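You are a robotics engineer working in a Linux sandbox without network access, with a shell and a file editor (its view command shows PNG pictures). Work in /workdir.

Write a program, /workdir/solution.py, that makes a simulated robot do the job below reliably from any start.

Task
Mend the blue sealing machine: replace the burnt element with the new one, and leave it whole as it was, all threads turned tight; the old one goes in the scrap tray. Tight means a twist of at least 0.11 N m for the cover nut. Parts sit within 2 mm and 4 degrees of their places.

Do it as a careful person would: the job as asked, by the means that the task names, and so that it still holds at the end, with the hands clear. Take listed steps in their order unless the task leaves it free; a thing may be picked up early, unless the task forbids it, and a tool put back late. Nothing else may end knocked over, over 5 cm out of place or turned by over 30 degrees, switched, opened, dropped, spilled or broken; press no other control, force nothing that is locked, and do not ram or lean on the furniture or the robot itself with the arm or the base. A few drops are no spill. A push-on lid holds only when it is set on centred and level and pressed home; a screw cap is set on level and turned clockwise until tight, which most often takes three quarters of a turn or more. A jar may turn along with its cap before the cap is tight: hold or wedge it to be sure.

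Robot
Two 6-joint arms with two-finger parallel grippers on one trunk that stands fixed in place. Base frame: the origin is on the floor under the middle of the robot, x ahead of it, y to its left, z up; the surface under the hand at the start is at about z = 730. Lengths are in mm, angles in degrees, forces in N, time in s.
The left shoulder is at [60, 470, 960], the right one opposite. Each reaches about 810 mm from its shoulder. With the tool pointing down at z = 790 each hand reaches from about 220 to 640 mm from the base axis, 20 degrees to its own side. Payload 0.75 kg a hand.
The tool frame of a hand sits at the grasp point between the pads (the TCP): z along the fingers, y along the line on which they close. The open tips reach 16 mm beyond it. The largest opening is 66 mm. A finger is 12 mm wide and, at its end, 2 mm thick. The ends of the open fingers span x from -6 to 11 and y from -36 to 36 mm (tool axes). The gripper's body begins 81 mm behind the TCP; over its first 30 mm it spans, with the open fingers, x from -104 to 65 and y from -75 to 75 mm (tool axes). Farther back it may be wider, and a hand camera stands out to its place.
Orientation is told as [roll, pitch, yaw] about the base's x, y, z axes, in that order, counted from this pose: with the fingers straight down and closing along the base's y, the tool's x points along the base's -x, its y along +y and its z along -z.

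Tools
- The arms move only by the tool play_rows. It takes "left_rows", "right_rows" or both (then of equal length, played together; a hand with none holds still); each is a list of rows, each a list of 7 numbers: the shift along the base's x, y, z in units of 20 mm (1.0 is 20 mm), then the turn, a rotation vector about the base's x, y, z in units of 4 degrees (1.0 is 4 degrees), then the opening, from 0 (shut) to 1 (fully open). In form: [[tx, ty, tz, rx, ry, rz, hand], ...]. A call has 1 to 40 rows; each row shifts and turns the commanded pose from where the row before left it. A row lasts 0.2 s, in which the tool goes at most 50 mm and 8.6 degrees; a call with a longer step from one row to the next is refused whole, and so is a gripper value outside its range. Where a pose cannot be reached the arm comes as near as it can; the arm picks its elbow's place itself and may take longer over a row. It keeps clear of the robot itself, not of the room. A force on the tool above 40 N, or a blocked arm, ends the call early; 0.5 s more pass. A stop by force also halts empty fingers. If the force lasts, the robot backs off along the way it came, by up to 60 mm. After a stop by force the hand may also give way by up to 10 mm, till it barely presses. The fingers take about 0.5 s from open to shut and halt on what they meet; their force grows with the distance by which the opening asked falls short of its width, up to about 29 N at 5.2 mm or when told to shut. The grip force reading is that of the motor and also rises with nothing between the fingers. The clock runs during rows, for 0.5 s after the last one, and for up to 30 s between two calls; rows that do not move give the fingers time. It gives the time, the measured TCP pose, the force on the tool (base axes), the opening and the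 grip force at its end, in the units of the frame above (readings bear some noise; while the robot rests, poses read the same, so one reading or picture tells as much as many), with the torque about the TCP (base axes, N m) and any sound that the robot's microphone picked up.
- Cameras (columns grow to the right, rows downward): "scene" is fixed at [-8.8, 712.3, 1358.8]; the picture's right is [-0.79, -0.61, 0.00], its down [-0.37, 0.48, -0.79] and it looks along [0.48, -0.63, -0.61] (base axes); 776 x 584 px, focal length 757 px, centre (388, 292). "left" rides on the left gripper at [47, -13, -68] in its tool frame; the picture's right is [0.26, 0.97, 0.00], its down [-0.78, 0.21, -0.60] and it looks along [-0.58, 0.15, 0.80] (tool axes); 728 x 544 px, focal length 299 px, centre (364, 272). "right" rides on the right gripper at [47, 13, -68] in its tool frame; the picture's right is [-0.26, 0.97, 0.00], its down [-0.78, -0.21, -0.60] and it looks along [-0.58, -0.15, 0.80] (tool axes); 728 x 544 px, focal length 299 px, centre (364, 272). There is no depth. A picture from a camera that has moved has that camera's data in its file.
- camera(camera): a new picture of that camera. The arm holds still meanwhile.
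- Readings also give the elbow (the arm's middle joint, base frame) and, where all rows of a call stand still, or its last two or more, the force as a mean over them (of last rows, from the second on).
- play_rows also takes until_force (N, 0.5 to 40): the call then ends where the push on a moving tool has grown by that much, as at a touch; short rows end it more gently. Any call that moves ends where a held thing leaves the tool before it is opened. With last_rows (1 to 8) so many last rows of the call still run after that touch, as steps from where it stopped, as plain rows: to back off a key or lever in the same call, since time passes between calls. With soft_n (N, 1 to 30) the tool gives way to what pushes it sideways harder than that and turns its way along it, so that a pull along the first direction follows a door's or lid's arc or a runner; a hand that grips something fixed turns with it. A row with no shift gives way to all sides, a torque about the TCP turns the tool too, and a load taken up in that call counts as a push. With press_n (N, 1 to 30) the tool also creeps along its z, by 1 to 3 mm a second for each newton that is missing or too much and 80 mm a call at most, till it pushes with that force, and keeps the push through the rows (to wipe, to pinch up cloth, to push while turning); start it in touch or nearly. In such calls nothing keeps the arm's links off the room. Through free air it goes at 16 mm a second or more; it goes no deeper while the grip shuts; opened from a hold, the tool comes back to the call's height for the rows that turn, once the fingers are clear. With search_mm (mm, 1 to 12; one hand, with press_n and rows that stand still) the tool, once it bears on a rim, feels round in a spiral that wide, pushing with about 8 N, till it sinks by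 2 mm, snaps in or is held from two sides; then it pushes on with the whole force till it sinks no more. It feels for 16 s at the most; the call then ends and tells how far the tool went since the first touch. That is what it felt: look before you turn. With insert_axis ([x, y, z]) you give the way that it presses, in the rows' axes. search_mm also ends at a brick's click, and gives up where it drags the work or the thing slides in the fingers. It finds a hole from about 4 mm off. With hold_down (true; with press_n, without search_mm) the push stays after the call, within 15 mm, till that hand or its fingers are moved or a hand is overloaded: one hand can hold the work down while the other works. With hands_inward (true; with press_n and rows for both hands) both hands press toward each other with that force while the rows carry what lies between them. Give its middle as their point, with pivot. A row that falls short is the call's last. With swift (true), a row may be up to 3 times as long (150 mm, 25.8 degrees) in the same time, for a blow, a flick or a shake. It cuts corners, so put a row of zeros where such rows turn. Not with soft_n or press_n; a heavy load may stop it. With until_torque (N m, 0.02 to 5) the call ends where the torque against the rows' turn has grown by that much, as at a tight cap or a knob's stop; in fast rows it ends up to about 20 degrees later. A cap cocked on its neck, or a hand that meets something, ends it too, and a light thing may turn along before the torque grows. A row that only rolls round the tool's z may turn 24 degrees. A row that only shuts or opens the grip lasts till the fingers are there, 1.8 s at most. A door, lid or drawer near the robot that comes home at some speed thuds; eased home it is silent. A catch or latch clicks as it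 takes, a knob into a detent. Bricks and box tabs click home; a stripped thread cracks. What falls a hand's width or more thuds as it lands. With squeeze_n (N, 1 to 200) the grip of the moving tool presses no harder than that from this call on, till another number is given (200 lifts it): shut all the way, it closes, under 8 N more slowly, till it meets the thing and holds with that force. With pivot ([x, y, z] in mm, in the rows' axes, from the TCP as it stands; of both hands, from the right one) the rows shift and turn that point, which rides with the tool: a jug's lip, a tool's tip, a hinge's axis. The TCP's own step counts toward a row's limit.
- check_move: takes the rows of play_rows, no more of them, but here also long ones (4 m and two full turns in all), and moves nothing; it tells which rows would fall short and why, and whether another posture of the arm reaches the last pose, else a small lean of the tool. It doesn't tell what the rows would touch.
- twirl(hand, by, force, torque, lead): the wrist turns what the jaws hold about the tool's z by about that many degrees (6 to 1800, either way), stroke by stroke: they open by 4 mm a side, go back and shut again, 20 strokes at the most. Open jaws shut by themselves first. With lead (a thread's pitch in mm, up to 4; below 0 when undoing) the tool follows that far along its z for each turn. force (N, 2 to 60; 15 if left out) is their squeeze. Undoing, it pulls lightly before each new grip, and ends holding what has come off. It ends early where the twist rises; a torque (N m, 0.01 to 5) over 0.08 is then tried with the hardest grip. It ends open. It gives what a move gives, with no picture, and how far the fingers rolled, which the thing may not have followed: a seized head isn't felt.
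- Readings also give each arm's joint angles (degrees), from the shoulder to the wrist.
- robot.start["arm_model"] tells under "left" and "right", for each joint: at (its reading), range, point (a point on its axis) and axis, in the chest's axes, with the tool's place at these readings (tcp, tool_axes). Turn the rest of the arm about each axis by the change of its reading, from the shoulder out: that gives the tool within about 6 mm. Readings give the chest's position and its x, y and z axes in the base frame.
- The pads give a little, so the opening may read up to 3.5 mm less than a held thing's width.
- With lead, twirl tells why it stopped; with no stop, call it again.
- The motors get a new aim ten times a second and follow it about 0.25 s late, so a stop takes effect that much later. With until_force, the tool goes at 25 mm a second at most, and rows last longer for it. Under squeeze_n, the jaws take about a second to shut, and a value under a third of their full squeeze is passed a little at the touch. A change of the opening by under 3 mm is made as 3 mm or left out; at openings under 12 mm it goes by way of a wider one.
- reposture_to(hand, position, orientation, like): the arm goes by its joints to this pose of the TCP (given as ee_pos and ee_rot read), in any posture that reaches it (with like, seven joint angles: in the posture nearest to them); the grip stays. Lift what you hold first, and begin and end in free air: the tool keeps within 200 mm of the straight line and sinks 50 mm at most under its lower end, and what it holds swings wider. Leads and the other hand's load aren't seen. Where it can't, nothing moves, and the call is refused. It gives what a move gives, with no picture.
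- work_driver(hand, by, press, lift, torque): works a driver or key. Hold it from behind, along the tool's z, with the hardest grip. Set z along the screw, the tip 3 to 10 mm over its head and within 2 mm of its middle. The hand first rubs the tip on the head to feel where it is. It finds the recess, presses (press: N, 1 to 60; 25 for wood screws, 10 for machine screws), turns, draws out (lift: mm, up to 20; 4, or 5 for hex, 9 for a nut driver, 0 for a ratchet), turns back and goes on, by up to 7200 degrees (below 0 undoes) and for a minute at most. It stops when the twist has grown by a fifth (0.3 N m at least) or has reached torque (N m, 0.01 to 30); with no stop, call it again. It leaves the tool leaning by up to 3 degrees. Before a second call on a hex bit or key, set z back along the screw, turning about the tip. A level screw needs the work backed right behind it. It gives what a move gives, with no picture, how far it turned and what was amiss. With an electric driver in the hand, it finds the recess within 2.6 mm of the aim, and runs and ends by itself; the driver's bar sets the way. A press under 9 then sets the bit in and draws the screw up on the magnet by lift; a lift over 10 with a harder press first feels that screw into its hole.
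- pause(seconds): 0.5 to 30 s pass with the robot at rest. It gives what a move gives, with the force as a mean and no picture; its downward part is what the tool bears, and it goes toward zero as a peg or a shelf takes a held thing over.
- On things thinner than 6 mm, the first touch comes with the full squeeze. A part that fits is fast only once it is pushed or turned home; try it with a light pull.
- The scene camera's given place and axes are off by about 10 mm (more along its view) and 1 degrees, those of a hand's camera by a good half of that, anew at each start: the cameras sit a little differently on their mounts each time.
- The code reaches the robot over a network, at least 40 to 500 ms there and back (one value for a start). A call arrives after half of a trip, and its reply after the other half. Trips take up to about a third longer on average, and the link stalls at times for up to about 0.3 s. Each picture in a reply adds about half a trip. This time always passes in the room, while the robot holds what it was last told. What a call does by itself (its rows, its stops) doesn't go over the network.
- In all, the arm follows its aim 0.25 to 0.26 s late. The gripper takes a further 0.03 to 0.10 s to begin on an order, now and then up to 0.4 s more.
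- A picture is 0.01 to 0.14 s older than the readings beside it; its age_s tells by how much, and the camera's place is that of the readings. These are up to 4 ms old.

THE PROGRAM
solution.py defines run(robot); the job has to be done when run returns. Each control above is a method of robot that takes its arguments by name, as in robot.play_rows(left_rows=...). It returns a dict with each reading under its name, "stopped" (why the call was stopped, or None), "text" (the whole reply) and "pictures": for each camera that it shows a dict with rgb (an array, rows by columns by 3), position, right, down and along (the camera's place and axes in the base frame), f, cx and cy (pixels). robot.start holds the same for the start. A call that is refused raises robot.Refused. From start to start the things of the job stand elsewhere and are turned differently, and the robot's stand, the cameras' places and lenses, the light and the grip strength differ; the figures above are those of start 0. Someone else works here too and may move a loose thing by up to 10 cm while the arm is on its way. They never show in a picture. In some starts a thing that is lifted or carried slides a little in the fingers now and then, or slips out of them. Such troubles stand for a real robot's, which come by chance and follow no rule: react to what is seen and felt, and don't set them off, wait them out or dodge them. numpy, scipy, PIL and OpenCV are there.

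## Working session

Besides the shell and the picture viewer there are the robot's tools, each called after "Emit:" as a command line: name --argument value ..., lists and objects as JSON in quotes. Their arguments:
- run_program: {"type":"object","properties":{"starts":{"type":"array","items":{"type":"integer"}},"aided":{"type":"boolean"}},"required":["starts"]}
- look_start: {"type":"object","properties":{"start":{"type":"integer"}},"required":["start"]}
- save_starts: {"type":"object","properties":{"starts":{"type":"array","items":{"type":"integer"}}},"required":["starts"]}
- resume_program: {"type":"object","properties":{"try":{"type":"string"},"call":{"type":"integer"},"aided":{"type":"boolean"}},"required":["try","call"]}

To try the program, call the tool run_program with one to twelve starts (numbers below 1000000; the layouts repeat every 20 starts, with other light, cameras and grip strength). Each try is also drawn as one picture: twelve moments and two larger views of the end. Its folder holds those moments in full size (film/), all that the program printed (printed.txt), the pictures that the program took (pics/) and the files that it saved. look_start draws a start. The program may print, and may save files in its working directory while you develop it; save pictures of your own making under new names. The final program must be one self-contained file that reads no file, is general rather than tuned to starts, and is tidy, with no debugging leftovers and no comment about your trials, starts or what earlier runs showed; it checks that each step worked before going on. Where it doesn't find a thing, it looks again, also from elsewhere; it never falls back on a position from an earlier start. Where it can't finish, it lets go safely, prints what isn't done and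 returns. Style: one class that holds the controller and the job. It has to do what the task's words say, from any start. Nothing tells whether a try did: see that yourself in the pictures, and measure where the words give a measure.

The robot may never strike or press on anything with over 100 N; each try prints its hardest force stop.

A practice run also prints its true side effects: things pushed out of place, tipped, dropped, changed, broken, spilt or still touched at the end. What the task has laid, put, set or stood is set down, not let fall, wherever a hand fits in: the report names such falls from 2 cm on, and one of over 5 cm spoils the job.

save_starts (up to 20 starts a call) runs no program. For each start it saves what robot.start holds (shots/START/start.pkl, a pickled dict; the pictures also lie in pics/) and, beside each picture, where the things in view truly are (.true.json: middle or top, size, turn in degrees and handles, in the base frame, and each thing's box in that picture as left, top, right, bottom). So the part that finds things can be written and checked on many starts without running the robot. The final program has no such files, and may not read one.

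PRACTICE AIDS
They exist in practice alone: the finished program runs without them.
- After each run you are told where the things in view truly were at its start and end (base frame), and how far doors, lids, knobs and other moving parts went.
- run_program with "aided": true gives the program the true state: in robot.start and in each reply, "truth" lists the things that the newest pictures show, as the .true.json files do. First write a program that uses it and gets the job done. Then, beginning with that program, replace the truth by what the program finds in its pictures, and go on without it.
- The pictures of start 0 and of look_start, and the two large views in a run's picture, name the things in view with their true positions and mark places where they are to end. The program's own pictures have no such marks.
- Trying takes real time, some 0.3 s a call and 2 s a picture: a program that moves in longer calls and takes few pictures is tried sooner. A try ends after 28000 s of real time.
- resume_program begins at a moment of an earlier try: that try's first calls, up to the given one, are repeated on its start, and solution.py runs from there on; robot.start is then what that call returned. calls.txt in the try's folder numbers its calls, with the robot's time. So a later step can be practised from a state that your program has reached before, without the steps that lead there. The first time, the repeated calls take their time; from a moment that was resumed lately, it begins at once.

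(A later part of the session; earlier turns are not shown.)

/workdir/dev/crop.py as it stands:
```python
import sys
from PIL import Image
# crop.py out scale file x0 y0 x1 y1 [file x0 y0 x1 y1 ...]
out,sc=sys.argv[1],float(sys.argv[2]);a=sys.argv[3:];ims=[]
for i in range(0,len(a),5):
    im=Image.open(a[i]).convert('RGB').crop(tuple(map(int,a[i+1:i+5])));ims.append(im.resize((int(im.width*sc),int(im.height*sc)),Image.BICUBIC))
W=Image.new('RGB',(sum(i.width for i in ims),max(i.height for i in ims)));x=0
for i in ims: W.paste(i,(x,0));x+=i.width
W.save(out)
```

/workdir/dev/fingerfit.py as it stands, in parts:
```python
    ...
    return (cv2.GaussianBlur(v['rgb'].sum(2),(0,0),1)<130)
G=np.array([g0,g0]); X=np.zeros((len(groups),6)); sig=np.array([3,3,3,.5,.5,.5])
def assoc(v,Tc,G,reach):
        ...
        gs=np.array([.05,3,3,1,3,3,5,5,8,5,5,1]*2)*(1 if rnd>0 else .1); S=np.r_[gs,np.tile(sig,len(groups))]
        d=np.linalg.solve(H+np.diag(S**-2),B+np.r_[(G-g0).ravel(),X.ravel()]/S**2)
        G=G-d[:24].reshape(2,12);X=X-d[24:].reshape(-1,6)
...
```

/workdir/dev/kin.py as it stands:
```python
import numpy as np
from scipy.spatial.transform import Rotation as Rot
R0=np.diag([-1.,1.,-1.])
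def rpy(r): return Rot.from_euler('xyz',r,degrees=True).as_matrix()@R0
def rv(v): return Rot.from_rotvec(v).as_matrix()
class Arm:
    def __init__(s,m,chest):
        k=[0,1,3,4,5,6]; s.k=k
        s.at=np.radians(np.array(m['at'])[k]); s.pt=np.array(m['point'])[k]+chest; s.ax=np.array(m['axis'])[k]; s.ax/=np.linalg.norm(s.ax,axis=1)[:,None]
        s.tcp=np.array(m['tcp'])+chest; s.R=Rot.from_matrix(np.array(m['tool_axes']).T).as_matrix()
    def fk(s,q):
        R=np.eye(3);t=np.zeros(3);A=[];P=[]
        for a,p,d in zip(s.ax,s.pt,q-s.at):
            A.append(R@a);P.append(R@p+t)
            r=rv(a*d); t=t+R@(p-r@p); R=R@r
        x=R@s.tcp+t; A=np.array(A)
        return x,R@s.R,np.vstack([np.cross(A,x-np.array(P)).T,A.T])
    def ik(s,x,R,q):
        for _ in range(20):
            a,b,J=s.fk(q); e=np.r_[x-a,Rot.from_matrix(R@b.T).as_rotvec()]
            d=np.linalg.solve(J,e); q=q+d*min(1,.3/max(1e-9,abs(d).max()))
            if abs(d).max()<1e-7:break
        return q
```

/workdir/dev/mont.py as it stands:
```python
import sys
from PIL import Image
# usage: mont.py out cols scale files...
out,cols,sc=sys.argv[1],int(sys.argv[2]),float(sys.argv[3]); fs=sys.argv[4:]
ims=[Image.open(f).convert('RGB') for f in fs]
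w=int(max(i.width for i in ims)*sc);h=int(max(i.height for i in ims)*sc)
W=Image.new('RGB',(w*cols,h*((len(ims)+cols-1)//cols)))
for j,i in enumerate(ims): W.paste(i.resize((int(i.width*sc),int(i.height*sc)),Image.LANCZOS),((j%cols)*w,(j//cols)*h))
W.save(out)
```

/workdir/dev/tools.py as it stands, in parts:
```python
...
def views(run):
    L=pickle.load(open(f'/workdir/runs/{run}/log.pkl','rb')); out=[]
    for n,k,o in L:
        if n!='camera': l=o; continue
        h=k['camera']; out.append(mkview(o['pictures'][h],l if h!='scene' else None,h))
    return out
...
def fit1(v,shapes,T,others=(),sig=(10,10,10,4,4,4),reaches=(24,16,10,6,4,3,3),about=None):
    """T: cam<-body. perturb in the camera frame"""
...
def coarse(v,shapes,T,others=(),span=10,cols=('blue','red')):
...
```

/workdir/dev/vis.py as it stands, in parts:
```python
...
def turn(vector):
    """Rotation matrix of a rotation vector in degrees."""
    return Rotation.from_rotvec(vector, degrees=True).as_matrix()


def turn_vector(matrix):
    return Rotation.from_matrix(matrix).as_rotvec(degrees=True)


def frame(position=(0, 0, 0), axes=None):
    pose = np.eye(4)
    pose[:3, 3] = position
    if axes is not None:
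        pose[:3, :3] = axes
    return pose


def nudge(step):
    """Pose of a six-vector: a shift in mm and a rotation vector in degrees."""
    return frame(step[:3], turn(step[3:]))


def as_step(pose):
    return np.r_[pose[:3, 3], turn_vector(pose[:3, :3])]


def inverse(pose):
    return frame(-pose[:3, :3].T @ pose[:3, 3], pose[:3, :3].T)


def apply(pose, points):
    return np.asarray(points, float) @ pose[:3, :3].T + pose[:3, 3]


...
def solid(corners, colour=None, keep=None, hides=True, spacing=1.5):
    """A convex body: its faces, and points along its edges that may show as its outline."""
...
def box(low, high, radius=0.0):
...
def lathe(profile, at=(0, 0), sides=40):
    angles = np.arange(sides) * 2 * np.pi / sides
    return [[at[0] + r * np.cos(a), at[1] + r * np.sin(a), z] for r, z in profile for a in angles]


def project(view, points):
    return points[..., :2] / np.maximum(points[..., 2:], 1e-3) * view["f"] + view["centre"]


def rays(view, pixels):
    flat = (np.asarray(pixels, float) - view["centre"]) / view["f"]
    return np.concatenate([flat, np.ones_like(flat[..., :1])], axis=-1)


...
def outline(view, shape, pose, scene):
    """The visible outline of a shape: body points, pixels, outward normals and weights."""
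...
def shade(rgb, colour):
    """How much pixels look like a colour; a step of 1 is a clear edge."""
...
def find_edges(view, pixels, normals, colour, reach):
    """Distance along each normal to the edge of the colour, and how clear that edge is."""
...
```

View /tmp/a.png

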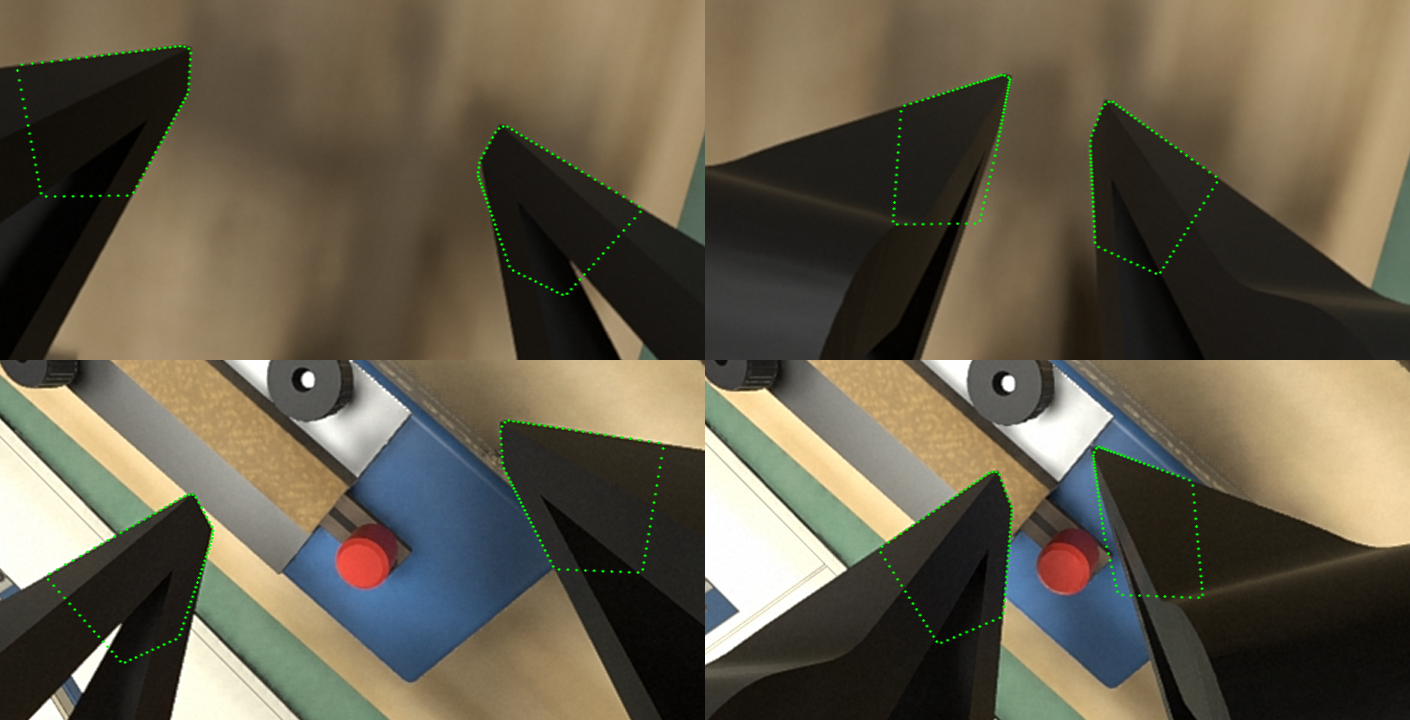

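```bash
cd /workdir; python3 - <<'EOF'
s=open('dev/fingerfit.py').read()
s=s.replace("sig=np.array([3,3,3,.5,.5,.5])","sig=np.array([3,3,6,.35,.35,.35])")
s=s.replace("        d=np.linalg.solve(H+np.diag(S**-2)","        K=np.hstack([np.eye(12),-np.eye(12)])*100; H[:24,:24]+=K.T@K; B[:24]+=K.T@K@G.ravel()\n        d=np.linalg.solve(H+np.diag(S**-2)")
open('dev/fingerfit.py','w').write(s)
EOF
python3 dev/fingerfit.py | tail -9 | cut -c1-200
cat > /tmp/t.py <<'EOF'
import sys;sys.path.insert(0,'dev')
from tools import *
from kin import Arm
G,X=pickle.load(open('/tmp/fing.pkl','rb'))
def nominal(h):
    s=1 if h=='left' else -1
    return frame([47.5,-12.5*s,-68],Rotation.from_euler('ZYX',[90-14.85*s,0,-36.62],degrees=True).as_matrix())
M=[solid(box([-40,-135,740],[40,135,797],4),'blue',keep=lambda x,y,z:z>748),
 solid(box([-38,-70,797],[38,70,799]),'not blue',keep=lambda x,y,z:(abs(y)>69)&(abs(x)<34)&(abs(x)>12)),solid(box([-10,-70,799],[10,70,810])),
 solid(box([-20,-135,797],[20,-115,848])),solid(box([-16,-380,825],[16,-115,850])),
 solid(box([-7,-98,797],[7,98,807]))]
for y in (-88,88): M.append(solid(lathe([(8,807),(8,821),(7,822)],(0,y)),'red'))
for a in ((-28,42),(28,-42)): M.append(solid(lathe([(11,799),(11,815)],a),'dark'))
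def fing(side,w):
    p=[[-3.1,0,16],[6.3,0,16],[7,1.5,16],[-3.1,1.5,16],[-11,0,-60],[14,0,-60],[23,33,-60],[-11,33,-60]]
    return solid([[x,side*(y+w/2),z] for x,y,z in p])
out={}
for gi,(r,c,st) in enumerate((('003_start0',[380,190,0],0),('003_start7',[430,-160,0],7),('003_start4',[380,140,0],4))):
    V=views(r); h=V[0]['hand']; HE=nominal(h)@nudge(X[gi]); s=pickle.load(open(f'shots/{st}/start.pkl','rb')); A=Arm(s['arm_model'][h],np.array([0,0,960.]))
    print(r); out[r]=[]
    for i,v in enumerate(V[5:]):
        F=[(fing(s,v['width']),inverse(HE)) for s in (-1,1)]
        T=inverse(v['tool']@HE)@frame(c)
        T2,info=fit1(v,M,coarse(v,M,T,F),F,reaches=(16,12,8,6,4,3,3))
        tool=frame(c)@inverse(T2)@inverse(HE)
        qm=A.ik(v['tool'][:3,3],v['tool'][:3,:3],np.radians(v['q'])); qt=A.ik(tool[:3,3],tool[:3,:3],qm)
        out[r].append((qm,tool,v['tool'],info))
        if gi!=1: print(i,np.degrees(qm).round(1),'dq',np.degrees(qt-qm),'dx',(tool[:3,3]-v['tool'][:3,3]).round(1),turn_vector(tool[:3,:3]@v['tool'][:3,:3].T).round(1),'%.2f %.2f'%(info['inl'],info['sd'][3:].max()))
pickle.dump(out,open('/tmp/poses.pkl','wb'))
EOF
python3 /tmp/t.py
```

```text
3 5870 0.12646821410775813 0.9183986371379897
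[[ 16.    -3.42   6.53   1.21  -6.     6.93  -6.68   9.03  13.49 -10.    13.24   0.26]
 [ 16.    -3.42   6.53   1.21  -6.     6.93  -6.68   9.03  13.49 -10.    13.24   0.26]]
[-0.51  0.22  0.99  0.02 -0.07  0.05] [3.05 2.92 7.15 0.24 0.22 0.32]
[[ 1.7   0.13 -0.57 -0.33 -0.25 -0.47]
 [ 0.68 -0.65 -1.17  0.56  0.17 -0.33]
 [ 3.9   0.09  8.21 -0.06 -0.2   0.2 ]]
[array([ 1.58,  0.12, -0.54, -0.29, -0.14, -0.45]), array([ 0.59, -1.03, -0.89,  0.35,  0.21, -0.31]), array([ 3.05, -0.08,  7.7 , -0.28,  0.34,  0.25])]
[0.89, 0.9, 0.85, 1.0, 0.89, 1.0, 0.86, 1.0, 0.99, 0.91, 0.87, 0.96, 0.83, 0.87, 1.0, 0.88, 1.0, 0.94, 0.99, 1.0, 0.85, 0.88, 0.88, 0.25, 1.0, 0.74, 1.0, 0.48, 1.0, 0.89, 0.94, 0.99, 0.99, 1.0, 1.0, 0
003_start0
0 [40.9 18.8 98.4 -0.4 63.  41.1] dq [ 1.42  1.54 -2.23 -5.11  3.29  0.41] dx [ 4.1  4.3 -0.1] [ 5.2 -1.2 -3.2] 0.81 0.12
1 [41.  19.1 97.8  0.1 63.3 11.6] dq [ 1.26  1.25 -1.76 -5.08  2.83  0.08] dx [ 4.1  5.6 -0.3] [ 5.  -1.3 -3.4] 0.90 0.15
2 [ 40.9  19.1  97.9   0.8  63.5 -19.1] dq [ 1.13  1.35 -1.97 -4.97  3.    0.03] dx [ 4.7  5.9 -0.2] [ 4.9 -1.2 -3.2] 0.90 0.13
3 [ 40.8  19.4  97.6   1.   63.8 -49.2] dq [ 0.83  1.27 -1.86 -4.61  2.79 -0.37] dx [ 5.4  6.7 -0.2] [ 4.6 -1.1 -3.2] 0.88 0.20
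4 [ 40.9  19.4  97.5   0.6  63.4 -19.7] dq [ 1.12  1.3  -1.89 -4.97  2.97  0.03] dx [ 4.5  6.1 -0.1] [ 4.9 -1.2 -3.2] 0.91 0.13
5 [40.9 19.4 97.8  0.2 63.2 10.3] dq [ 1.24  1.27 -1.79 -4.97  2.94  0.16] dx [ 3.7  5.7 -0.3] [ 5.  -1.2 -3.2] 0.89 0.15
6 [41.  19.4 97.8 -0.6 63.3 41. ] dq [ 1.39  1.62 -2.29 -5.11  3.33  0.42] dx [ 4.3  4.4 -0.3] [ 5.2 -1.1 -3.1] 0.82 0.12
7 [41.2 19.4 97.8 -1.  63.5 71.5] dq [ 1.41  1.7  -2.46 -4.99  3.49  0.31] dx [4.4 3.8 0. ] [ 5.2 -1.  -3.2] 0.82 0.18
8 [ 41.3  19.5  97.4  -1.1  64.4 101.5] dq [ 1.35  1.98 -2.79 -4.94  3.71  0.11] dx [ 5.2  3.6 -0.4] [ 5.3 -0.9 -3.2] 0.79 0.22
9 [ 41.4  19.8  96.7  -1.   65.1 131.4] dq [ 1.17  2.03 -3.01 -4.66  3.85 -0.03] dx [6.  3.6 0.2] [ 5.1 -0.7 -3. ] 0.93 0.20
10 [ 41.3  19.8  97.   -1.   64.2 102.1] dq [ 1.37  2.03 -2.83 -5.    3.78  0.2 ] dx [ 5.1  3.6 -0.6] [ 5.4 -0.9 -3.2] 0.81 0.23
11 [41.4 19.8 97.  -1.  64.  72.7] dq [ 1.44  1.68 -2.4  -5.07  3.46  0.32] dx [ 4.2  3.9 -0.1] [ 5.3 -1.1 -3.2] 0.81 0.18
12 [41.4 19.8 97.7 -0.5 63.1 42.2] dq [ 1.41  1.64 -2.36 -5.02  3.43  0.25] dx [ 4.   4.  -0.2] [ 5.2 -1.  -3.3] 0.81 0.12
13 [43.9 19.8 97.8 -0.6 63.  41.7] dq [ 1.26  1.66 -2.38 -5.02  3.52  0.18] dx [ 4.9  4.8 -0.2] [ 5.2 -1.2 -3.2] 0.84 0.16
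14 [41.3 19.7 97.8 -0.4 63.2 41.4] dq [ 1.4   1.58 -2.24 -5.11  3.32  0.42] dx [ 4.1  4.5 -0.3] [ 5.2 -1.1 -3.2] 0.82 0.12
15 [38.6 19.7 97.9 -0.6 63.2 41.5] dq [ 1.47  1.55 -2.22 -5.12  3.26  0.44] dx [ 3.8  4.2 -0.1] [ 5.2 -1.  -3.2] 0.86 0.11
16 [41.1 19.7 97.8 -0.6 63.2 41.7] dq [ 1.36  1.53 -2.21 -5.09  3.34  0.39] dx [4.2 4.7 0. ] [ 5.2 -1.1 -3.1] 0.81 0.12
17 [41.1 22.  97.9 -0.5 63.1 41.7] dq [ 1.37  1.66 -2.44 -5.13  3.56  0.4 ] dx [4.6 4.5 0.1] [ 5.3 -1.  -3.3] 0.82 0.13
18 [41.2 20.4 97.8 -0.6 63.3 41.7] dq [ 1.36  1.57 -2.26 -5.09  3.39  0.39] dx [ 4.2  4.7 -0. ] [ 5.2 -1.1 -3.2] 0.81 0.12
19 [41.1 17.5 97.8 -0.4 63.4 41.7] dq [ 1.42  1.63 -2.24 -5.19  3.26  0.43] dx [ 4.3  4.4 -0.6] [ 5.3 -1.2 -3. ] 0.83 0.13
20 [41.2 18.8 97.7 -0.5 63.1 41.7] dq [ 1.41  1.57 -2.21 -5.19  3.3   0.47] dx [ 4.2  4.6 -0.3] [ 5.3 -1.2 -3.1] 0.82 0.13
21 [ 41.2  19.  100.6  -0.5  63.2  41.7] dq [ 1.38  1.54 -2.22 -5.07  3.39  0.4 ] dx [4.3 4.8 0.3] [ 5.2 -1.  -3.3] 0.86 0.18
22 [41.2 19.  98.3 -0.5 63.3 41.7] dq [ 1.4   1.58 -2.28 -5.1   3.37  0.43] dx [4.2 4.4 0. ] [ 5.2 -1.1 -3.1] 0.81 0.13
23 [41.2 19.1 95.2 -0.6 63.3 41.7] dq [ 1.38  1.56 -2.17 -5.07  3.15  0.38] dx [ 3.9  4.2 -0.8] [ 5.2 -1.3 -2.9] 0.88 0.13
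24 [41.3 19.2 97.6 -0.5 63.1 41.7] dq [ 1.38  1.57 -2.22 -5.13  3.31  0.41] dx [ 4.2  4.6 -0.3] [ 5.2 -1.2 -3.1] 0.82 0.12
25 [41.2 19.1 97.8  2.4 63.6 41.4] dq [ 1.4   1.65 -2.38 -5.17  3.44  0.57] dx [ 4.   4.6 -0.8] [ 5.3 -1.1 -3.1] 0.84 0.13
26 [41.2 19.2 97.7 -0.  63.2 41.4] dq [ 1.38  1.53 -2.22 -5.2   3.3   0.43] dx [ 4.3  4.8 -0.1] [ 5.3 -1.2 -3.1] 0.81 0.13
27 [41.2 19.2 97.7 -3.5 63.2 41.5] dq [ 1.35  1.57 -2.19 -5.06  3.25  0.3 ] dx [4.8 4.4 0.3] [ 5.2 -1.2 -3. ] 0.83 0.11
28 [41.2 19.2 97.7 -0.7 63.3 41.4] dq [ 1.39  1.63 -2.31 -5.16  3.38  0.44] dx [ 4.4  4.5 -0.2] [ 5.3 -1.2 -3.1] 0.81 0.12
29 [41.2 19.3 97.6 -0.7 66.2 41.4] dq [ 1.39  1.55 -2.23 -5.09  3.41  0.36] dx [4.3 5.  0.5] [ 5.3 -1.1 -3.1] 0.82 0.14
30 [41.2 19.2 97.7 -0.6 63.7 41.3] dq [ 1.41  1.61 -2.3  -5.19  3.35  0.5 ] dx [ 4.5  4.5 -0.1] [ 5.3 -1.2 -3.1] 0.82 0.12
31 [41.2 19.2 97.8 -0.6 60.3 41.4] dq [ 1.41  1.61 -2.32 -5.16  3.36  0.45] dx [ 4.   3.8 -0.6] [ 5.2 -1.2 -3.1] 0.81 0.12
32 [41.2 19.3 97.7 -0.6 63.3 41.5] dq [ 1.39  1.57 -2.24 -5.09  3.31  0.36] dx [ 4.2  4.4 -0.1] [ 5.2 -1.2 -3.2] 0.82 0.12
33 [41.3 19.3 97.7 -0.4 63.1 44.1] dq [ 1.39  1.58 -2.25 -5.19  3.31  0.47] dx [ 4.4  4.6 -0.2] [ 5.3 -1.2 -3.1] 0.80 0.12
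34 [41.2 19.3 97.7 -0.5 63.3 42. ] dq [ 1.41  1.6  -2.25 -5.1   3.3   0.46] dx [ 4.2  4.3 -0.4] [ 5.2 -1.2 -3.1] 0.81 0.12
35 [41.3 19.2 97.8 -0.5 63.1 38.9] dq [ 1.36  1.63 -2.33 -5.16  3.42  0.39] dx [ 4.5  4.6 -0.2] [ 5.3 -1.1 -3.1] 0.82 0.13
36 [41.2 19.3 97.7 -0.4 63.1 40.7] dq [ 1.39  1.58 -2.23 -5.15  3.27  0.48] dx [ 4.3  4.5 -0.3] [ 5.2 -1.2 -3.1] 0.81 0.12
003_start7
003_start4
0 [46.  24.3 89.2 -0.5 66.9 46.2] dq [ 0.56  0.05  0.29 -0.23 -0.61 -1.59] dx [-2.3 -2.9 -1.7] [-0.1 -0.3 -2.3] 0.84 0.14
1 [46.  24.5 88.9  0.  67.  16.1] dq [ 0.5  -0.36  0.92 -0.26 -1.24 -1.81] dx [-2.5 -2.  -1.5] [-0.3 -0.6 -2.4] 0.87 0.12
2 [ 45.9  24.6  88.8   0.4  67.1 -13.9] dq [ 0.35 -0.37  0.92 -0.15 -1.27 -1.91] dx [-1.8 -1.4 -1.5] [-0.4 -0.6 -2.3] 0.91 0.13
3 [ 45.7  24.8  88.4   0.9  67.5 -44.2] dq [ 0.08 -0.72  1.72  0.25 -2.35 -2.33] dx [-1.4 -0.6 -2.6] [-1.1 -0.8 -2.3] 0.91 0.20
4 [ 45.7  24.7  88.4   0.6  67.  -15. ] dq [ 0.39 -0.42  1.08 -0.19 -1.41 -1.82] dx [-2.1 -1.3 -1.8] [-0.4 -0.7 -2.3] 0.91 0.14
5 [45.7 24.8 88.3  0.1 67.  15.2] dq [ 0.48 -0.39  0.97 -0.18 -1.27 -1.8 ] dx [-2.6 -1.9 -1.6] [-0.4 -0.6 -2.3] 0.88 0.12
6 [45.9 24.7 88.5 -0.7 67.1 46.4] dq [ 0.59  0.09  0.25 -0.2  -0.63 -1.52] dx [-2.5 -3.3 -1.9] [-0.1 -0.3 -2.2] 0.84 0.13
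7 [46.  24.9 88.3 -1.  67.6 76.6] dq [ 0.62  0.13  0.19 -0.22 -0.58 -1.5 ] dx [-2.5 -3.5 -1.9] [-0.  -0.3 -2.2] 0.77 0.15
8 [ 46.1  25.2  87.8  -1.2  68.2 106.7] dq [ 0.48  0.27  0.02  0.04 -0.35 -1.97] dx [-2.3 -3.3 -2.2] [-0.1  0.  -2.4] 0.83 0.21
9 [ 46.1  25.5  87.3  -1.   69.  136.4] dq [ 0.3   0.35 -0.23  0.38 -0.29 -2.27] dx [-1.3 -3.8 -1.8] [-0.4  0.2 -2.4] 0.93 0.20
10 [ 46.2  25.6  87.2  -1.1  68.4 107.2] dq [ 0.48  0.17  0.19  0.02 -0.62 -1.99] dx [-2.2 -3.3 -2.3] [-0.2 -0.1 -2.5] 0.79 0.22
11 [46.2 25.6 87.7 -1.2 67.7 77.3] dq [ 0.55  0.02  0.34 -0.2  -0.69 -1.66] dx [-2.3 -3.  -1.8] [-0.1 -0.3 -2.3] 0.80 0.14
12 [46.2 25.6 88.1 -0.7 66.9 46.9] dq [ 0.51  0.01  0.44 -0.13 -0.64 -1.66] dx [-2.8 -2.3 -2.2] [-0.  -0.2 -2.2] 0.82 0.14
13 [48.9 25.4 88.4 -0.6 67.1 46.5] dq [ 0.61  0.05  0.31 -0.23 -0.62 -1.6 ] dx [-2.9 -3.  -1.9] [-0.1 -0.3 -2.3] 0.81 0.18
14 [46.4 25.5 88.5 -0.6 66.9 46.5] dq [ 0.46  0.08  0.23 -0.04 -0.48 -1.75] dx [-2.4 -2.7 -1.7] [-0.1 -0.1 -2.2] 0.83 0.16
15 [43.5 25.4 88.5 -0.8 67.1 46.4] dq [ 0.46 -0.11  0.48 -0.08 -0.75 -1.73] dx [-2.3 -2.5 -1.4] [-0.2 -0.3 -2.2] 0.90 0.11
16 [46.1 25.4 88.5 -0.9 67.1 46.5] dq [ 0.5   0.07  0.25 -0.09 -0.55 -1.69] dx [-2.3 -2.9 -1.7] [-0.1 -0.2 -2.2] 0.83 0.14
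17 [46.1 27.4 88.6 -0.5 66.8 46.4] dq [ 0.43  0.21  0.05  0.05 -0.33 -1.75] dx [-2.2 -2.9 -1.9] [-0.1  0.1 -2.2] 0.81 0.16
18 [46.  25.9 88.6 -0.6 67.2 46.4] dq [ 0.52  0.1   0.18 -0.11 -0.46 -1.69] dx [-2.4 -2.9 -1.6] [-0.1 -0.2 -2.3] 0.81 0.17
19 [46.1 22.9 88.5 -0.6 67.1 46.5] dq [ 0.56 -0.04  0.38 -0.24 -0.68 -1.57] dx [-2.4 -2.8 -1.5] [-0.  -0.4 -2.2] 0.85 0.13
20 [46.1 24.6 88.4 -0.6 67.  46.5] dq [ 0.52 -0.01  0.38 -0.14 -0.66 -1.64] dx [-2.5 -2.7 -1.7] [-0.1 -0.3 -2.2] 0.83 0.14
21 [46.1 24.6 90.8 -0.6 67.3 46.4] dq [ 0.51  0.1   0.23 -0.06 -0.56 -1.65] dx [-2.3 -2.9 -1.9] [-0.2 -0.1 -2.2] 0.85 0.19
22 [46.1 24.7 88.7 -0.6 67.2 46.5] dq [ 0.54  0.02  0.29 -0.16 -0.61 -1.63] dx [-2.4 -3.  -1.5] [-0.1 -0.3 -2.2] 0.84 0.14
23 [46.1 24.8 85.6 -0.6 67.1 46.4] dq [ 0.57 -0.05  0.39 -0.31 -0.68 -1.53] dx [-2.4 -2.8 -1.4] [ 0.  -0.5 -2.2] 0.87 0.12
24 [46.1 24.8 87.9 -0.7 67.  46.5] dq [ 0.54  0.02  0.3  -0.2  -0.54 -1.64] dx [-2.5 -2.7 -1.5] [-0.  -0.3 -2.3] 0.83 0.13
25 [46.1 24.8 88.1  2.1 67.3 46.4] dq [ 0.43  0.27 -0.05  0.08 -0.28 -1.8 ] dx [-2.1 -3.2 -1.9] [-0.1 -0.  -2.2] 0.80 0.18
26 [46.1 24.8 88.2 -0.2 67.1 46.4] dq [ 0.55  0.05  0.25 -0.21 -0.58 -1.57] dx [-2.3 -3.  -1.6] [-0.1 -0.3 -2.2] 0.83 0.14
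27 [46.1 24.8 88.3 -3.4 67.  46.4] dq [ 0.58 -0.03  0.38 -0.28 -0.64 -1.55] dx [-2.5 -2.9 -1.5] [ 0.  -0.3 -2.3] 0.84 0.11
28 [46.1 24.8 88.4 -0.6 67.1 46.4] dq [ 0.55  0.05  0.24 -0.2  -0.51 -1.58] dx [-2.4 -2.9 -1.6] [-0.  -0.3 -2.2] 0.83 0.14
29 [46.1 24.9 88.2 -0.6 70.  46.4] dq [ 0.44  0.05  0.28  0.06 -0.53 -1.83] dx [-2.4 -2.7 -1.8] [-0.2 -0.  -2.2] 0.84 0.18
30 [46.1 24.9 88.4 -0.6 67.  46.4] dq [ 0.54  0.02  0.27 -0.15 -0.52 -1.59] dx [-2.6 -2.9 -1.4] [-0.1 -0.2 -2.2] 0.83 0.14
31 [46.1 24.9 88.3 -0.6 64.3 46.4] dq [ 0.52  0.02  0.34 -0.23 -0.66 -1.55] dx [-2.3 -2.7 -1.8] [-0.  -0.4 -2.2] 0.84 0.11
32 [46.1 24.9 88.4 -0.6 66.9 46.4] dq [ 0.56  0.03  0.3  -0.2  -0.58 -1.54] dx [-2.5 -2.9 -1.7] [-0.  -0.3 -2.2] 0.82 0.14
33 [46.1 24.9 88.4 -0.6 67.2 48.8] dq [ 0.53  0.03  0.29 -0.12 -0.59 -1.61] dx [-2.5 -2.9 -1.7] [-0.1 -0.2 -2.2] 0.84 0.14
34 [46.1 24.9 88.3 -0.6 67.2 46.9] dq [ 0.51 -0.01  0.35 -0.17 -0.67 -1.63] dx [-2.3 -2.7 -1.6] [-0.1 -0.3 -2.2] 0.83 0.14
35 [46.1 24.9 88.3 -0.7 67.  44.2] dq [ 0.51  0.02  0.3  -0.15 -0.57 -1.68] dx [-2.4 -2.7 -1.6] [-0.1 -0.2 -2.3] 0.81 0.14
36 [46.1 24.9 88.3 -0.6 67.2 45.9] dq [ 0.53  0.03  0.32 -0.13 -0.63 -1.63] dx [-2.5 -2.9 -1.8] [-0.1 -0.3 -2.2] 0.83 0.14
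```

```bash
cd /workdir; cat > /tmp/t.py <<'EOF'
import sys;sys.path.insert(0,'dev')
from kin import *
import pickle
np.set_printoptions(precision=2,suppress=True,linewidth=200)
for st in (0,4):
  s=pickle.load(open(f'shots/{st}/start.pkl','rb')); L=pickle.load(open(f'runs/003_start{st}/log.pkl','rb'))
  A=Arm(s['arm_model']['left'],np.array([0,0,960.]))
  pc=np.array(s['left_ee_pos']);Rc=rpy(s['left_ee_rot']); D=[];T=[]
  for n,k,o in L:
    if n!='play_rows' or 'left_rows' not in k:continue
    for r in k['left_rows']:
        pc=pc+20*np.array(r[:3]);Rc=rv(np.radians(4*np.array(r[3:6])))@Rc
    q=np.radians(np.array(o['left_joint angles'])[A.k]); x,R,J=A.fk(q)
    p=np.array(o['left_ee_pos']);Rm=rpy(o['left_ee_rot'])
    qm=A.ik(p,Rm,q);qc=A.ik(pc,Rc,q); D.append(np.degrees(qc-qm)); T.append(o['t'])
  print(np.array(D[9:22]).T)
  D=np.array(D[-72:]).reshape(6,12,6)
  for j in range(6): print(j,D[j,:,j])
EOF
python3 /tmp/t.py
```

```text
[[ 0.23  0.2   0.27  0.28  0.25  0.29  0.21 -0.03 -0.15 -0.18 -0.15 -0.18 -0.17]
 [ 0.71  0.44  0.49  0.19  0.12  0.12  0.18  0.17  0.13 -0.23 -0.18 -0.23 -0.22]
 [-1.59 -1.04 -1.1  -0.82 -0.75 -0.98 -1.05 -1.01 -0.65  0.01 -0.32 -0.24 -0.87]
 [ 0.34 -0.07 -0.74 -0.96 -0.56 -0.21  0.52  0.96  1.09  0.98  0.91  0.98  0.51]
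 [ 0.62  0.3   0.07 -0.21  0.24  0.39  0.34  0.18 -0.7  -1.34 -0.49 -0.3   0.55]
 [ 0.08 -0.47  0.2   0.31  0.8   0.79  0.17 -0.37 -0.35 -0.21 -0.96 -1.52 -1.01]]
0 [ 0.29  0.17  0.23 -0.11 -0.34 -0.1  -0.3  -0.23 -0.39  0.19  0.2   0.04]
1 [ 0.58  0.74  0.58 -0.36 -0.76 -0.81 -0.79 -0.75 -0.95  0.04  0.64  0.73]
2 [-0.58 -0.65 -0.79 -1.5  -1.58 -1.48 -1.2  -1.31 -1.42 -0.94 -1.15 -0.85]
3 [ 0.37  0.66  0.57  0.27  0.14  0.01  0.04 -0.1   0.43  0.71  0.46  0.65]
4 [ 0.38  0.14  0.42  0.13  0.21 -0.1   0.3   0.34  0.31  0.53  0.46  0.37]
5 [ 0.35 -0.07  0.04 -0.63 -1.18 -0.83 -0.92 -0.63 -0.77  0.27 -0.26  0.5 ]
[[-0.11 -0.1  -0.05  0.12  0.13  0.13 -0.06 -0.17 -0.25 -0.29 -0.31 -0.31 -0.32]
 [ 1.18  0.99  0.93  0.76  0.77  0.69  0.77  0.65  0.35 -0.03 -0.09 -0.05 -0.07]
 [-2.02 -1.72 -1.62 -1.3  -1.27 -1.2  -1.32 -1.15 -0.64 -0.13 -0.03 -0.61 -0.97]
 [ 0.53  0.01 -0.45 -0.93 -0.63 -0.13  0.76  1.1   1.21  1.02  1.19  1.24  0.75]
 [ 0.47  0.41  0.28 -0.15  0.35  0.44  0.25 -0.28 -0.88 -1.7  -1.05 -0.3   0.45]
 [-0.42 -0.3  -0.28  0.08  0.88  0.59 -0.56 -0.81 -0.92 -0.58 -1.37 -1.5  -1.12]]
0 [ 0.07 -0.12 -0.05 -0.5  -0.37 -0.5  -0.51 -0.63 -0.61 -0.09 -0.13 -0.22]
1 [ 1.15  1.06  1.11  0.12 -0.25 -0.43 -0.41 -0.35 -0.4   0.66  1.09  0.91]
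2 [-0.88 -0.9  -0.67 -1.65 -1.73 -1.53 -1.34 -1.4  -1.5  -0.81 -0.79 -0.81]
3 [0.7  0.85 0.92 0.54 0.61 0.23 0.31 0.54 0.46 0.61 0.92 0.69]
4 [ 0.67  0.64  0.42  0.07 -0.08  0.36  0.25  0.22  0.07  0.75  0.6   0.46]
5 [-0.28 -0.18 -0.02 -0.73 -0.83 -1.14 -1.13 -0.72 -1.37 -0.37 -0.2  -0.09]
```

```bash
cd /workdir
cat >> dev/vis.py <<'EOF'


def fit(view, bodies, poses, mean, covariance, reaches):
    """Lays the outlines of bodies on the edges of a picture.

    poses(x) gives each body's pose in the camera frame; mean and covariance are what is known of x.
    Returns the new mean and covariance, and for each body the outline expected and the share of it found.
    """
    x, known = mean.copy(), np.linalg.inv(covariance)
    for reach in reaches:
        placed = poses(x)
        moved = [poses(x + step) for step in 1e-3 * np.eye(len(x))]
        scene = [(shape, pose) for body, pose in zip(bodies, placed) for shape in body]
        gaps, slopes, lengths, weights, owners = [], [], [], [], []
        for index, body in enumerate(bodies):
            for shape in body:
                if shape["colour"] is None:
                    continue
                points, pixels, normals, length = outline(view, shape, placed[index], scene)
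                if len(points):
                    gap, clear = find_edges(view, pixels, normals, shape["colour"], reach)
                    shifts = [project(view, apply(other[index], points)) - pixels for other in moved]
                    slopes.append((np.array(shifts) * normals).sum(2).T / 1e-3)
                    gaps.append(gap)
                    lengths.append(length)
                    weights.append(length * clear)
                    owners.append(np.full(len(gap), index))
        if not gaps:
            return mean, covariance, np.zeros((len(bodies), 2))
        gaps, slopes, lengths, weights, owners = map(np.concatenate, (gaps, slopes, lengths, weights, owners))
        step, scale = np.zeros(len(x)), max(0.7, reach / 3)
        for _ in range(8):
            misses = gaps - slopes @ step
            trust = weights / (1 + (misses / scale) ** 2) ** 1.5 / scale
            information = known + slopes.T @ (slopes * trust[:, None])
            step = np.linalg.solve(information, slopes.T @ (trust * gaps) + known @ (mean - x))
        x = x + step
    found = np.bincount(owners, weights * (np.abs(misses) < 1.3), len(bodies))
    expected = np.bincount(owners, lengths, len(bodies))
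    return x, np.linalg.inv(information), np.c_[expected, found / np.maximum(expected, 1e-9)]


def blobs(mask, least):
    """Pixel lists of the patches of a mask, largest first."""
    count, labels, stats, _ = cv2.connectedComponentsWithStats(mask.astype(np.uint8))
    order = [k for k in np.argsort(-stats[:, 4]) if k and stats[k, 4] >= least]
    return [np.argwhere(labels == k)[:, ::-1] for k in order[:12]]


def on_level(view, camera, pixels, height):
    """Where the rays through pixels meet a level plane."""
    directions = rays(view, pixels) @ camera[:3, :3].T
    return camera[:3, 3] + directions * ((height - camera[2, 3]) / np.minimum(directions[..., 2:], -1e-3))


def sample(view, image, camera, points):
    """Values of an image at the places where it shows points; 0 outside."""
    pixels = project(view, apply(inverse(camera), points)).clip(-9, 9999).astype(np.float32)
    return cv2.remap(image.astype(np.float32), pixels, None, cv2.INTER_LINEAR)
EOF
cat > dev/model.py <<'EOF'


# Machine frame: origin on the work board under the middle of the sealer, y away from its hinge, z up.
# A part's frame has its origin in the middle of its underside.
BOARD_Z = 740.0
DECK, PLATE, BED, STRIP = 57.0, 59.0, 63.0, 67.0
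STUDS = [(-28.0, 42.0), (28.0, -42.0)]
POSTS = [(0.0, 88.0), (0.0, -88.0)]

MACHINE = [
    solid(box((-40, -135, 0), (40, 135, DECK), 4), "blue", keep=lambda x, y, z: z > 8),
    solid(box((-21, -137, DECK), (21, -115, 109))),
    solid(box((-16, -385, 86), (16, -115, 110))),
    solid(box((-51, -102, 18), (-40, -78, 42))),
    solid(box((-7, -98, DECK), (7, 98, BED))),
]
SHAPES = {
    "nut": [solid(lathe([(11, 0), (11, 16)]), "dark")],
    "cap": [solid(lathe([(8, 0), (8, 14), (7, 15)]), "red")],
    "cover": [solid(box((-38, -70, 0), (38, 70, 2)), "not blue",
                    keep=lambda x, y, z: (abs(y) > 69.9) & (abs(x) > 12) & (abs(x) < 34)),
              solid(box((-10, -70, 2), (10, 70, 13)))],
    "old": [solid(box((-7, -98, 0), (7, 98, 4)))],
    "new": [solid(box((-7, -98, 0), (7, 98, 4)), "light")],
}
HOMES = {
    "nut 0": frame((*STUDS[0], PLATE)), "nut 1": frame((*STUDS[1], PLATE)),
    "cap 0": frame((*POSTS[0], STRIP)), "cap 1": frame((*POSTS[1], STRIP)),
    "cover": frame((0, 0, DECK)), "old": frame((0, 0, BED)),
}

TIP = 16.0
FINGER_END = [(-3.4, 0.26, TIP), (6.5, 0.26, TIP), (6.9, 1.5, TIP), (-3.4, 1.5, TIP),
              (-6.7, 0.26, -14), (9.0, 0.26, -14), (13.2, 13.75, -14), (-6.7, 13.75, -14)]
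FINGER_ROOT = [(-6.7, 0.26, -14), (9.0, 0.26, -14), (13.2, 13.75, -14), (-6.7, 13.75, -14),
               (-12, 0.26, -60), (14, 0.26, -60), (26, 36, -45), (-12, 36, -45)]
FINGERS = [[solid(np.array(FINGER_END) * (1, side, 1), "dark",
                  keep=lambda x, y, z: (z > -13.9) & ((x > 0) | (abs(y) < 0.3))),
            solid(np.array(FINGER_ROOT) * (1, side, 1))] for side in (-1, 1)]

DOWN = np.diag([-1.0, 1.0, -1.0])
JOINTS = [0, 1, 3, 4, 5, 6]
FRICTION = np.array([0.22, 0.65, 0.35, 0.25, 0.12, 0.42])


def upright(position, yaw=0.0):
    """Pose of the tool pointing straight down."""
    return frame(position, turn((0, 0, yaw)) @ DOWN)


def as_view(picture):
    axes = Rotation.from_matrix(np.array([picture[k] for k in ("right", "down", "along")]).T).as_matrix()
    return {"rgb": picture["rgb"].astype(np.float32), "f": picture["f"], "pose": frame(picture["position"], axes),
            "centre": np.array([picture["cx"], picture["cy"]]) - 0.5, "size": np.array(picture["rgb"].shape[1::-1])}


def spot_machine(view, camera):
    """A rough pose of the sealer in the base frame and its score, from its red caps and blue body."""
    red, blue = (cv2.blur(shade(view["rgb"], colour), (3, 3)) for colour in ("red", "blue"))
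    ends = [(x, y, DECK) for x in (-30, -18, 18, 30) for y in (-105, -85, 80, 95, 110, 125)]
    lever = [(x, y, 100) for x in (-12, 12) for y in (-135, -150, -165, -180)]
    bare = [(x, y, 65) for x in (-20, 0, 20) for y in (-50, -25, 0, 25, 50)] + [(0, 230, 100), (0, 260, 100)]
    caps = [(*post, 78) for post in POSTS]
    best = (0.0, None)
    yaws = turn([(0, 0, yaw) for yaw in range(0, 360, 2)])
    for patch in blobs(red > 0.6, 25):
        seen = on_level(view, camera, patch.mean(0), BOARD_Z + 77) * (1, 1, 0) + (0, 0, BOARD_Z)
        for post in POSTS:
            middles = seen - yaws @ (*post, 0)
            score = 0.0
            for image, points, worth in ((blue, ends, 1), (blue, lever, 0.5), (blue, bare, -1), (red, caps, 0.6)):
                places = middles[:, None] + np.einsum("kij,nj->kni", yaws, points)
                score = score + worth * sample(view, image, camera, places).mean(1)
            k = int(np.argmax(cv2.blur(np.tile(score, 3)[None], (3, 1))[0, len(yaws):-len(yaws)]))
            if score[k] > best[0]:
                best = (float(score[k]), frame(middles[k], yaws[k]))
    return best
EOF
cat > /tmp/t.py <<'EOF'
import sys;sys.path.insert(0,'dev')
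exec(open('dev/vis.py').read()+open('dev/model.py').read())
import pickle,json
np.set_printoptions(precision=1,suppress=True,linewidth=200)
for i in range(20):
    s=pickle.load(open(f'shots/{i}/start.pkl','rb'))
    c=[t for k in('scene','left','right') for t in json.load(open(f'shots/{i}/pics/000_{k}.true.json'))['things'] if t['name']=='burnt element'][0]['centre']
    o=[]
    for k in ('scene','left','right'):
        v=as_view(s['pictures'][k]); sc,T=spot_machine(v,v['pose'])
        o.append('%s %.2f %s'%(k,sc,'' if T is None else as_step(T)[[0,1,5]]-[c[0],c[1],0]))
    print(i,' | '.join(o))
EOF
time python3 /tmp/t.py
```

```text
0 scene 2.02 [-4.4 -2.6  0. ] | left 1.07 [  10.6  -34.9 -176. ] | right 0.00 
1 scene 2.05 [-20.1  34.3   0. ] | left 1.64 [  -2.   -2. -178.] | right 0.00 
2 scene 1.88 [  8.6 -10.8   0. ] | left 0.97 [  6.3 -17.8  16. ] | right 1.15 [1.7 1.3 2. ]
3 scene 1.82 [-23.  -10.4  -2. ] | left 1.03 [26.5 13.7 12. ] | right 1.67 [-8.4 -6.6 -4. ]
4 scene 2.01 [17.4 18.8  2. ] | left 0.80 [ -1.9  -7.4 176. ] | right 1.88 [12.6 11.6  0. ]
5 scene 1.97 [-24.8  24.6   0. ] | left 1.16 [-6.8 -3.5  0. ] | right 0.00 
6 scene 1.91 [ 23.  -24.7  -2. ] | left 1.63 [   9.6   12.5 -176. ] | right 1.08 [-18.9   4.3   4. ]
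7 scene 1.75 [-10.6  -9.2  -2. ] | left 1.10 [-6.4  6.4 -4. ] | right 1.58 [ 10.9 -18.    2. ]
8 scene 1.91 [ -0.3 -36.1   0. ] | left 0.84 [ 6.2 14.2 16. ] | right 1.86 [-10.6   3.3   0. ]
9 scene 2.07 [ 0.6 -6.6  0. ] | left 1.50 [ 16.8 -20.1   4. ] | right 1.01 [-5.  20.2  2. ]
10 scene 2.01 [11.2 -3.3  2. ] | left 1.02 [  57.2   80.2 -104. ] | right 1.11 [-16.8  17.9   2. ]
11 scene 2.00 [ -7.4 -29.7   0. ] | left 1.02 [21.5 10.5  2. ] | right 0.00 
12 scene 2.06 [-3.3 12.5  2. ] | left 1.19 [ -9.8 -11.2   0. ] | right 0.00 
13 scene 1.68 [13.8 19.1  2. ] | left 1.01 [-6.9  8.2  2. ] | right 1.14 [ 2.5 -7.3 -2. ]
14 scene 2.11 [ 1.2 23.3  2. ] | left 1.19 [-12.5  31.2 176. ] | right 1.19 [-3.9 16.6  2. ]
15 scene 2.01 [ 9.5 -3.6  0. ] | left 0.97 [19.1  7.2 16. ] | right 1.08 [-17.4   3.4   6. ]
16 scene 1.95 [-4.  9.  2.] | left 0.96 [27.7 11.9 16. ] | right 1.79 [ 5.5 -4.2  2. ]
17 scene 1.93 [  1.5 -33.4   0. ] | left 1.03 [28.1 14.1 16. ] | right 1.14 [-10.4 -15.2   6. ]
18 scene 1.87 [-2.6 -2.4  0. ] | left 0.75 [ 4.6  2.6 12. ] | right 1.05 [-28.1 -25.4   8. ]
19 scene 2.00 [-16.4  43.3   2. ] | left 1.12 [-0.5 10.3  2. ] | right 1.06 [ 40.4   1.6 158. ]
real	0m1.839s
user	0m1.761s
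sys	0m0.179s
```

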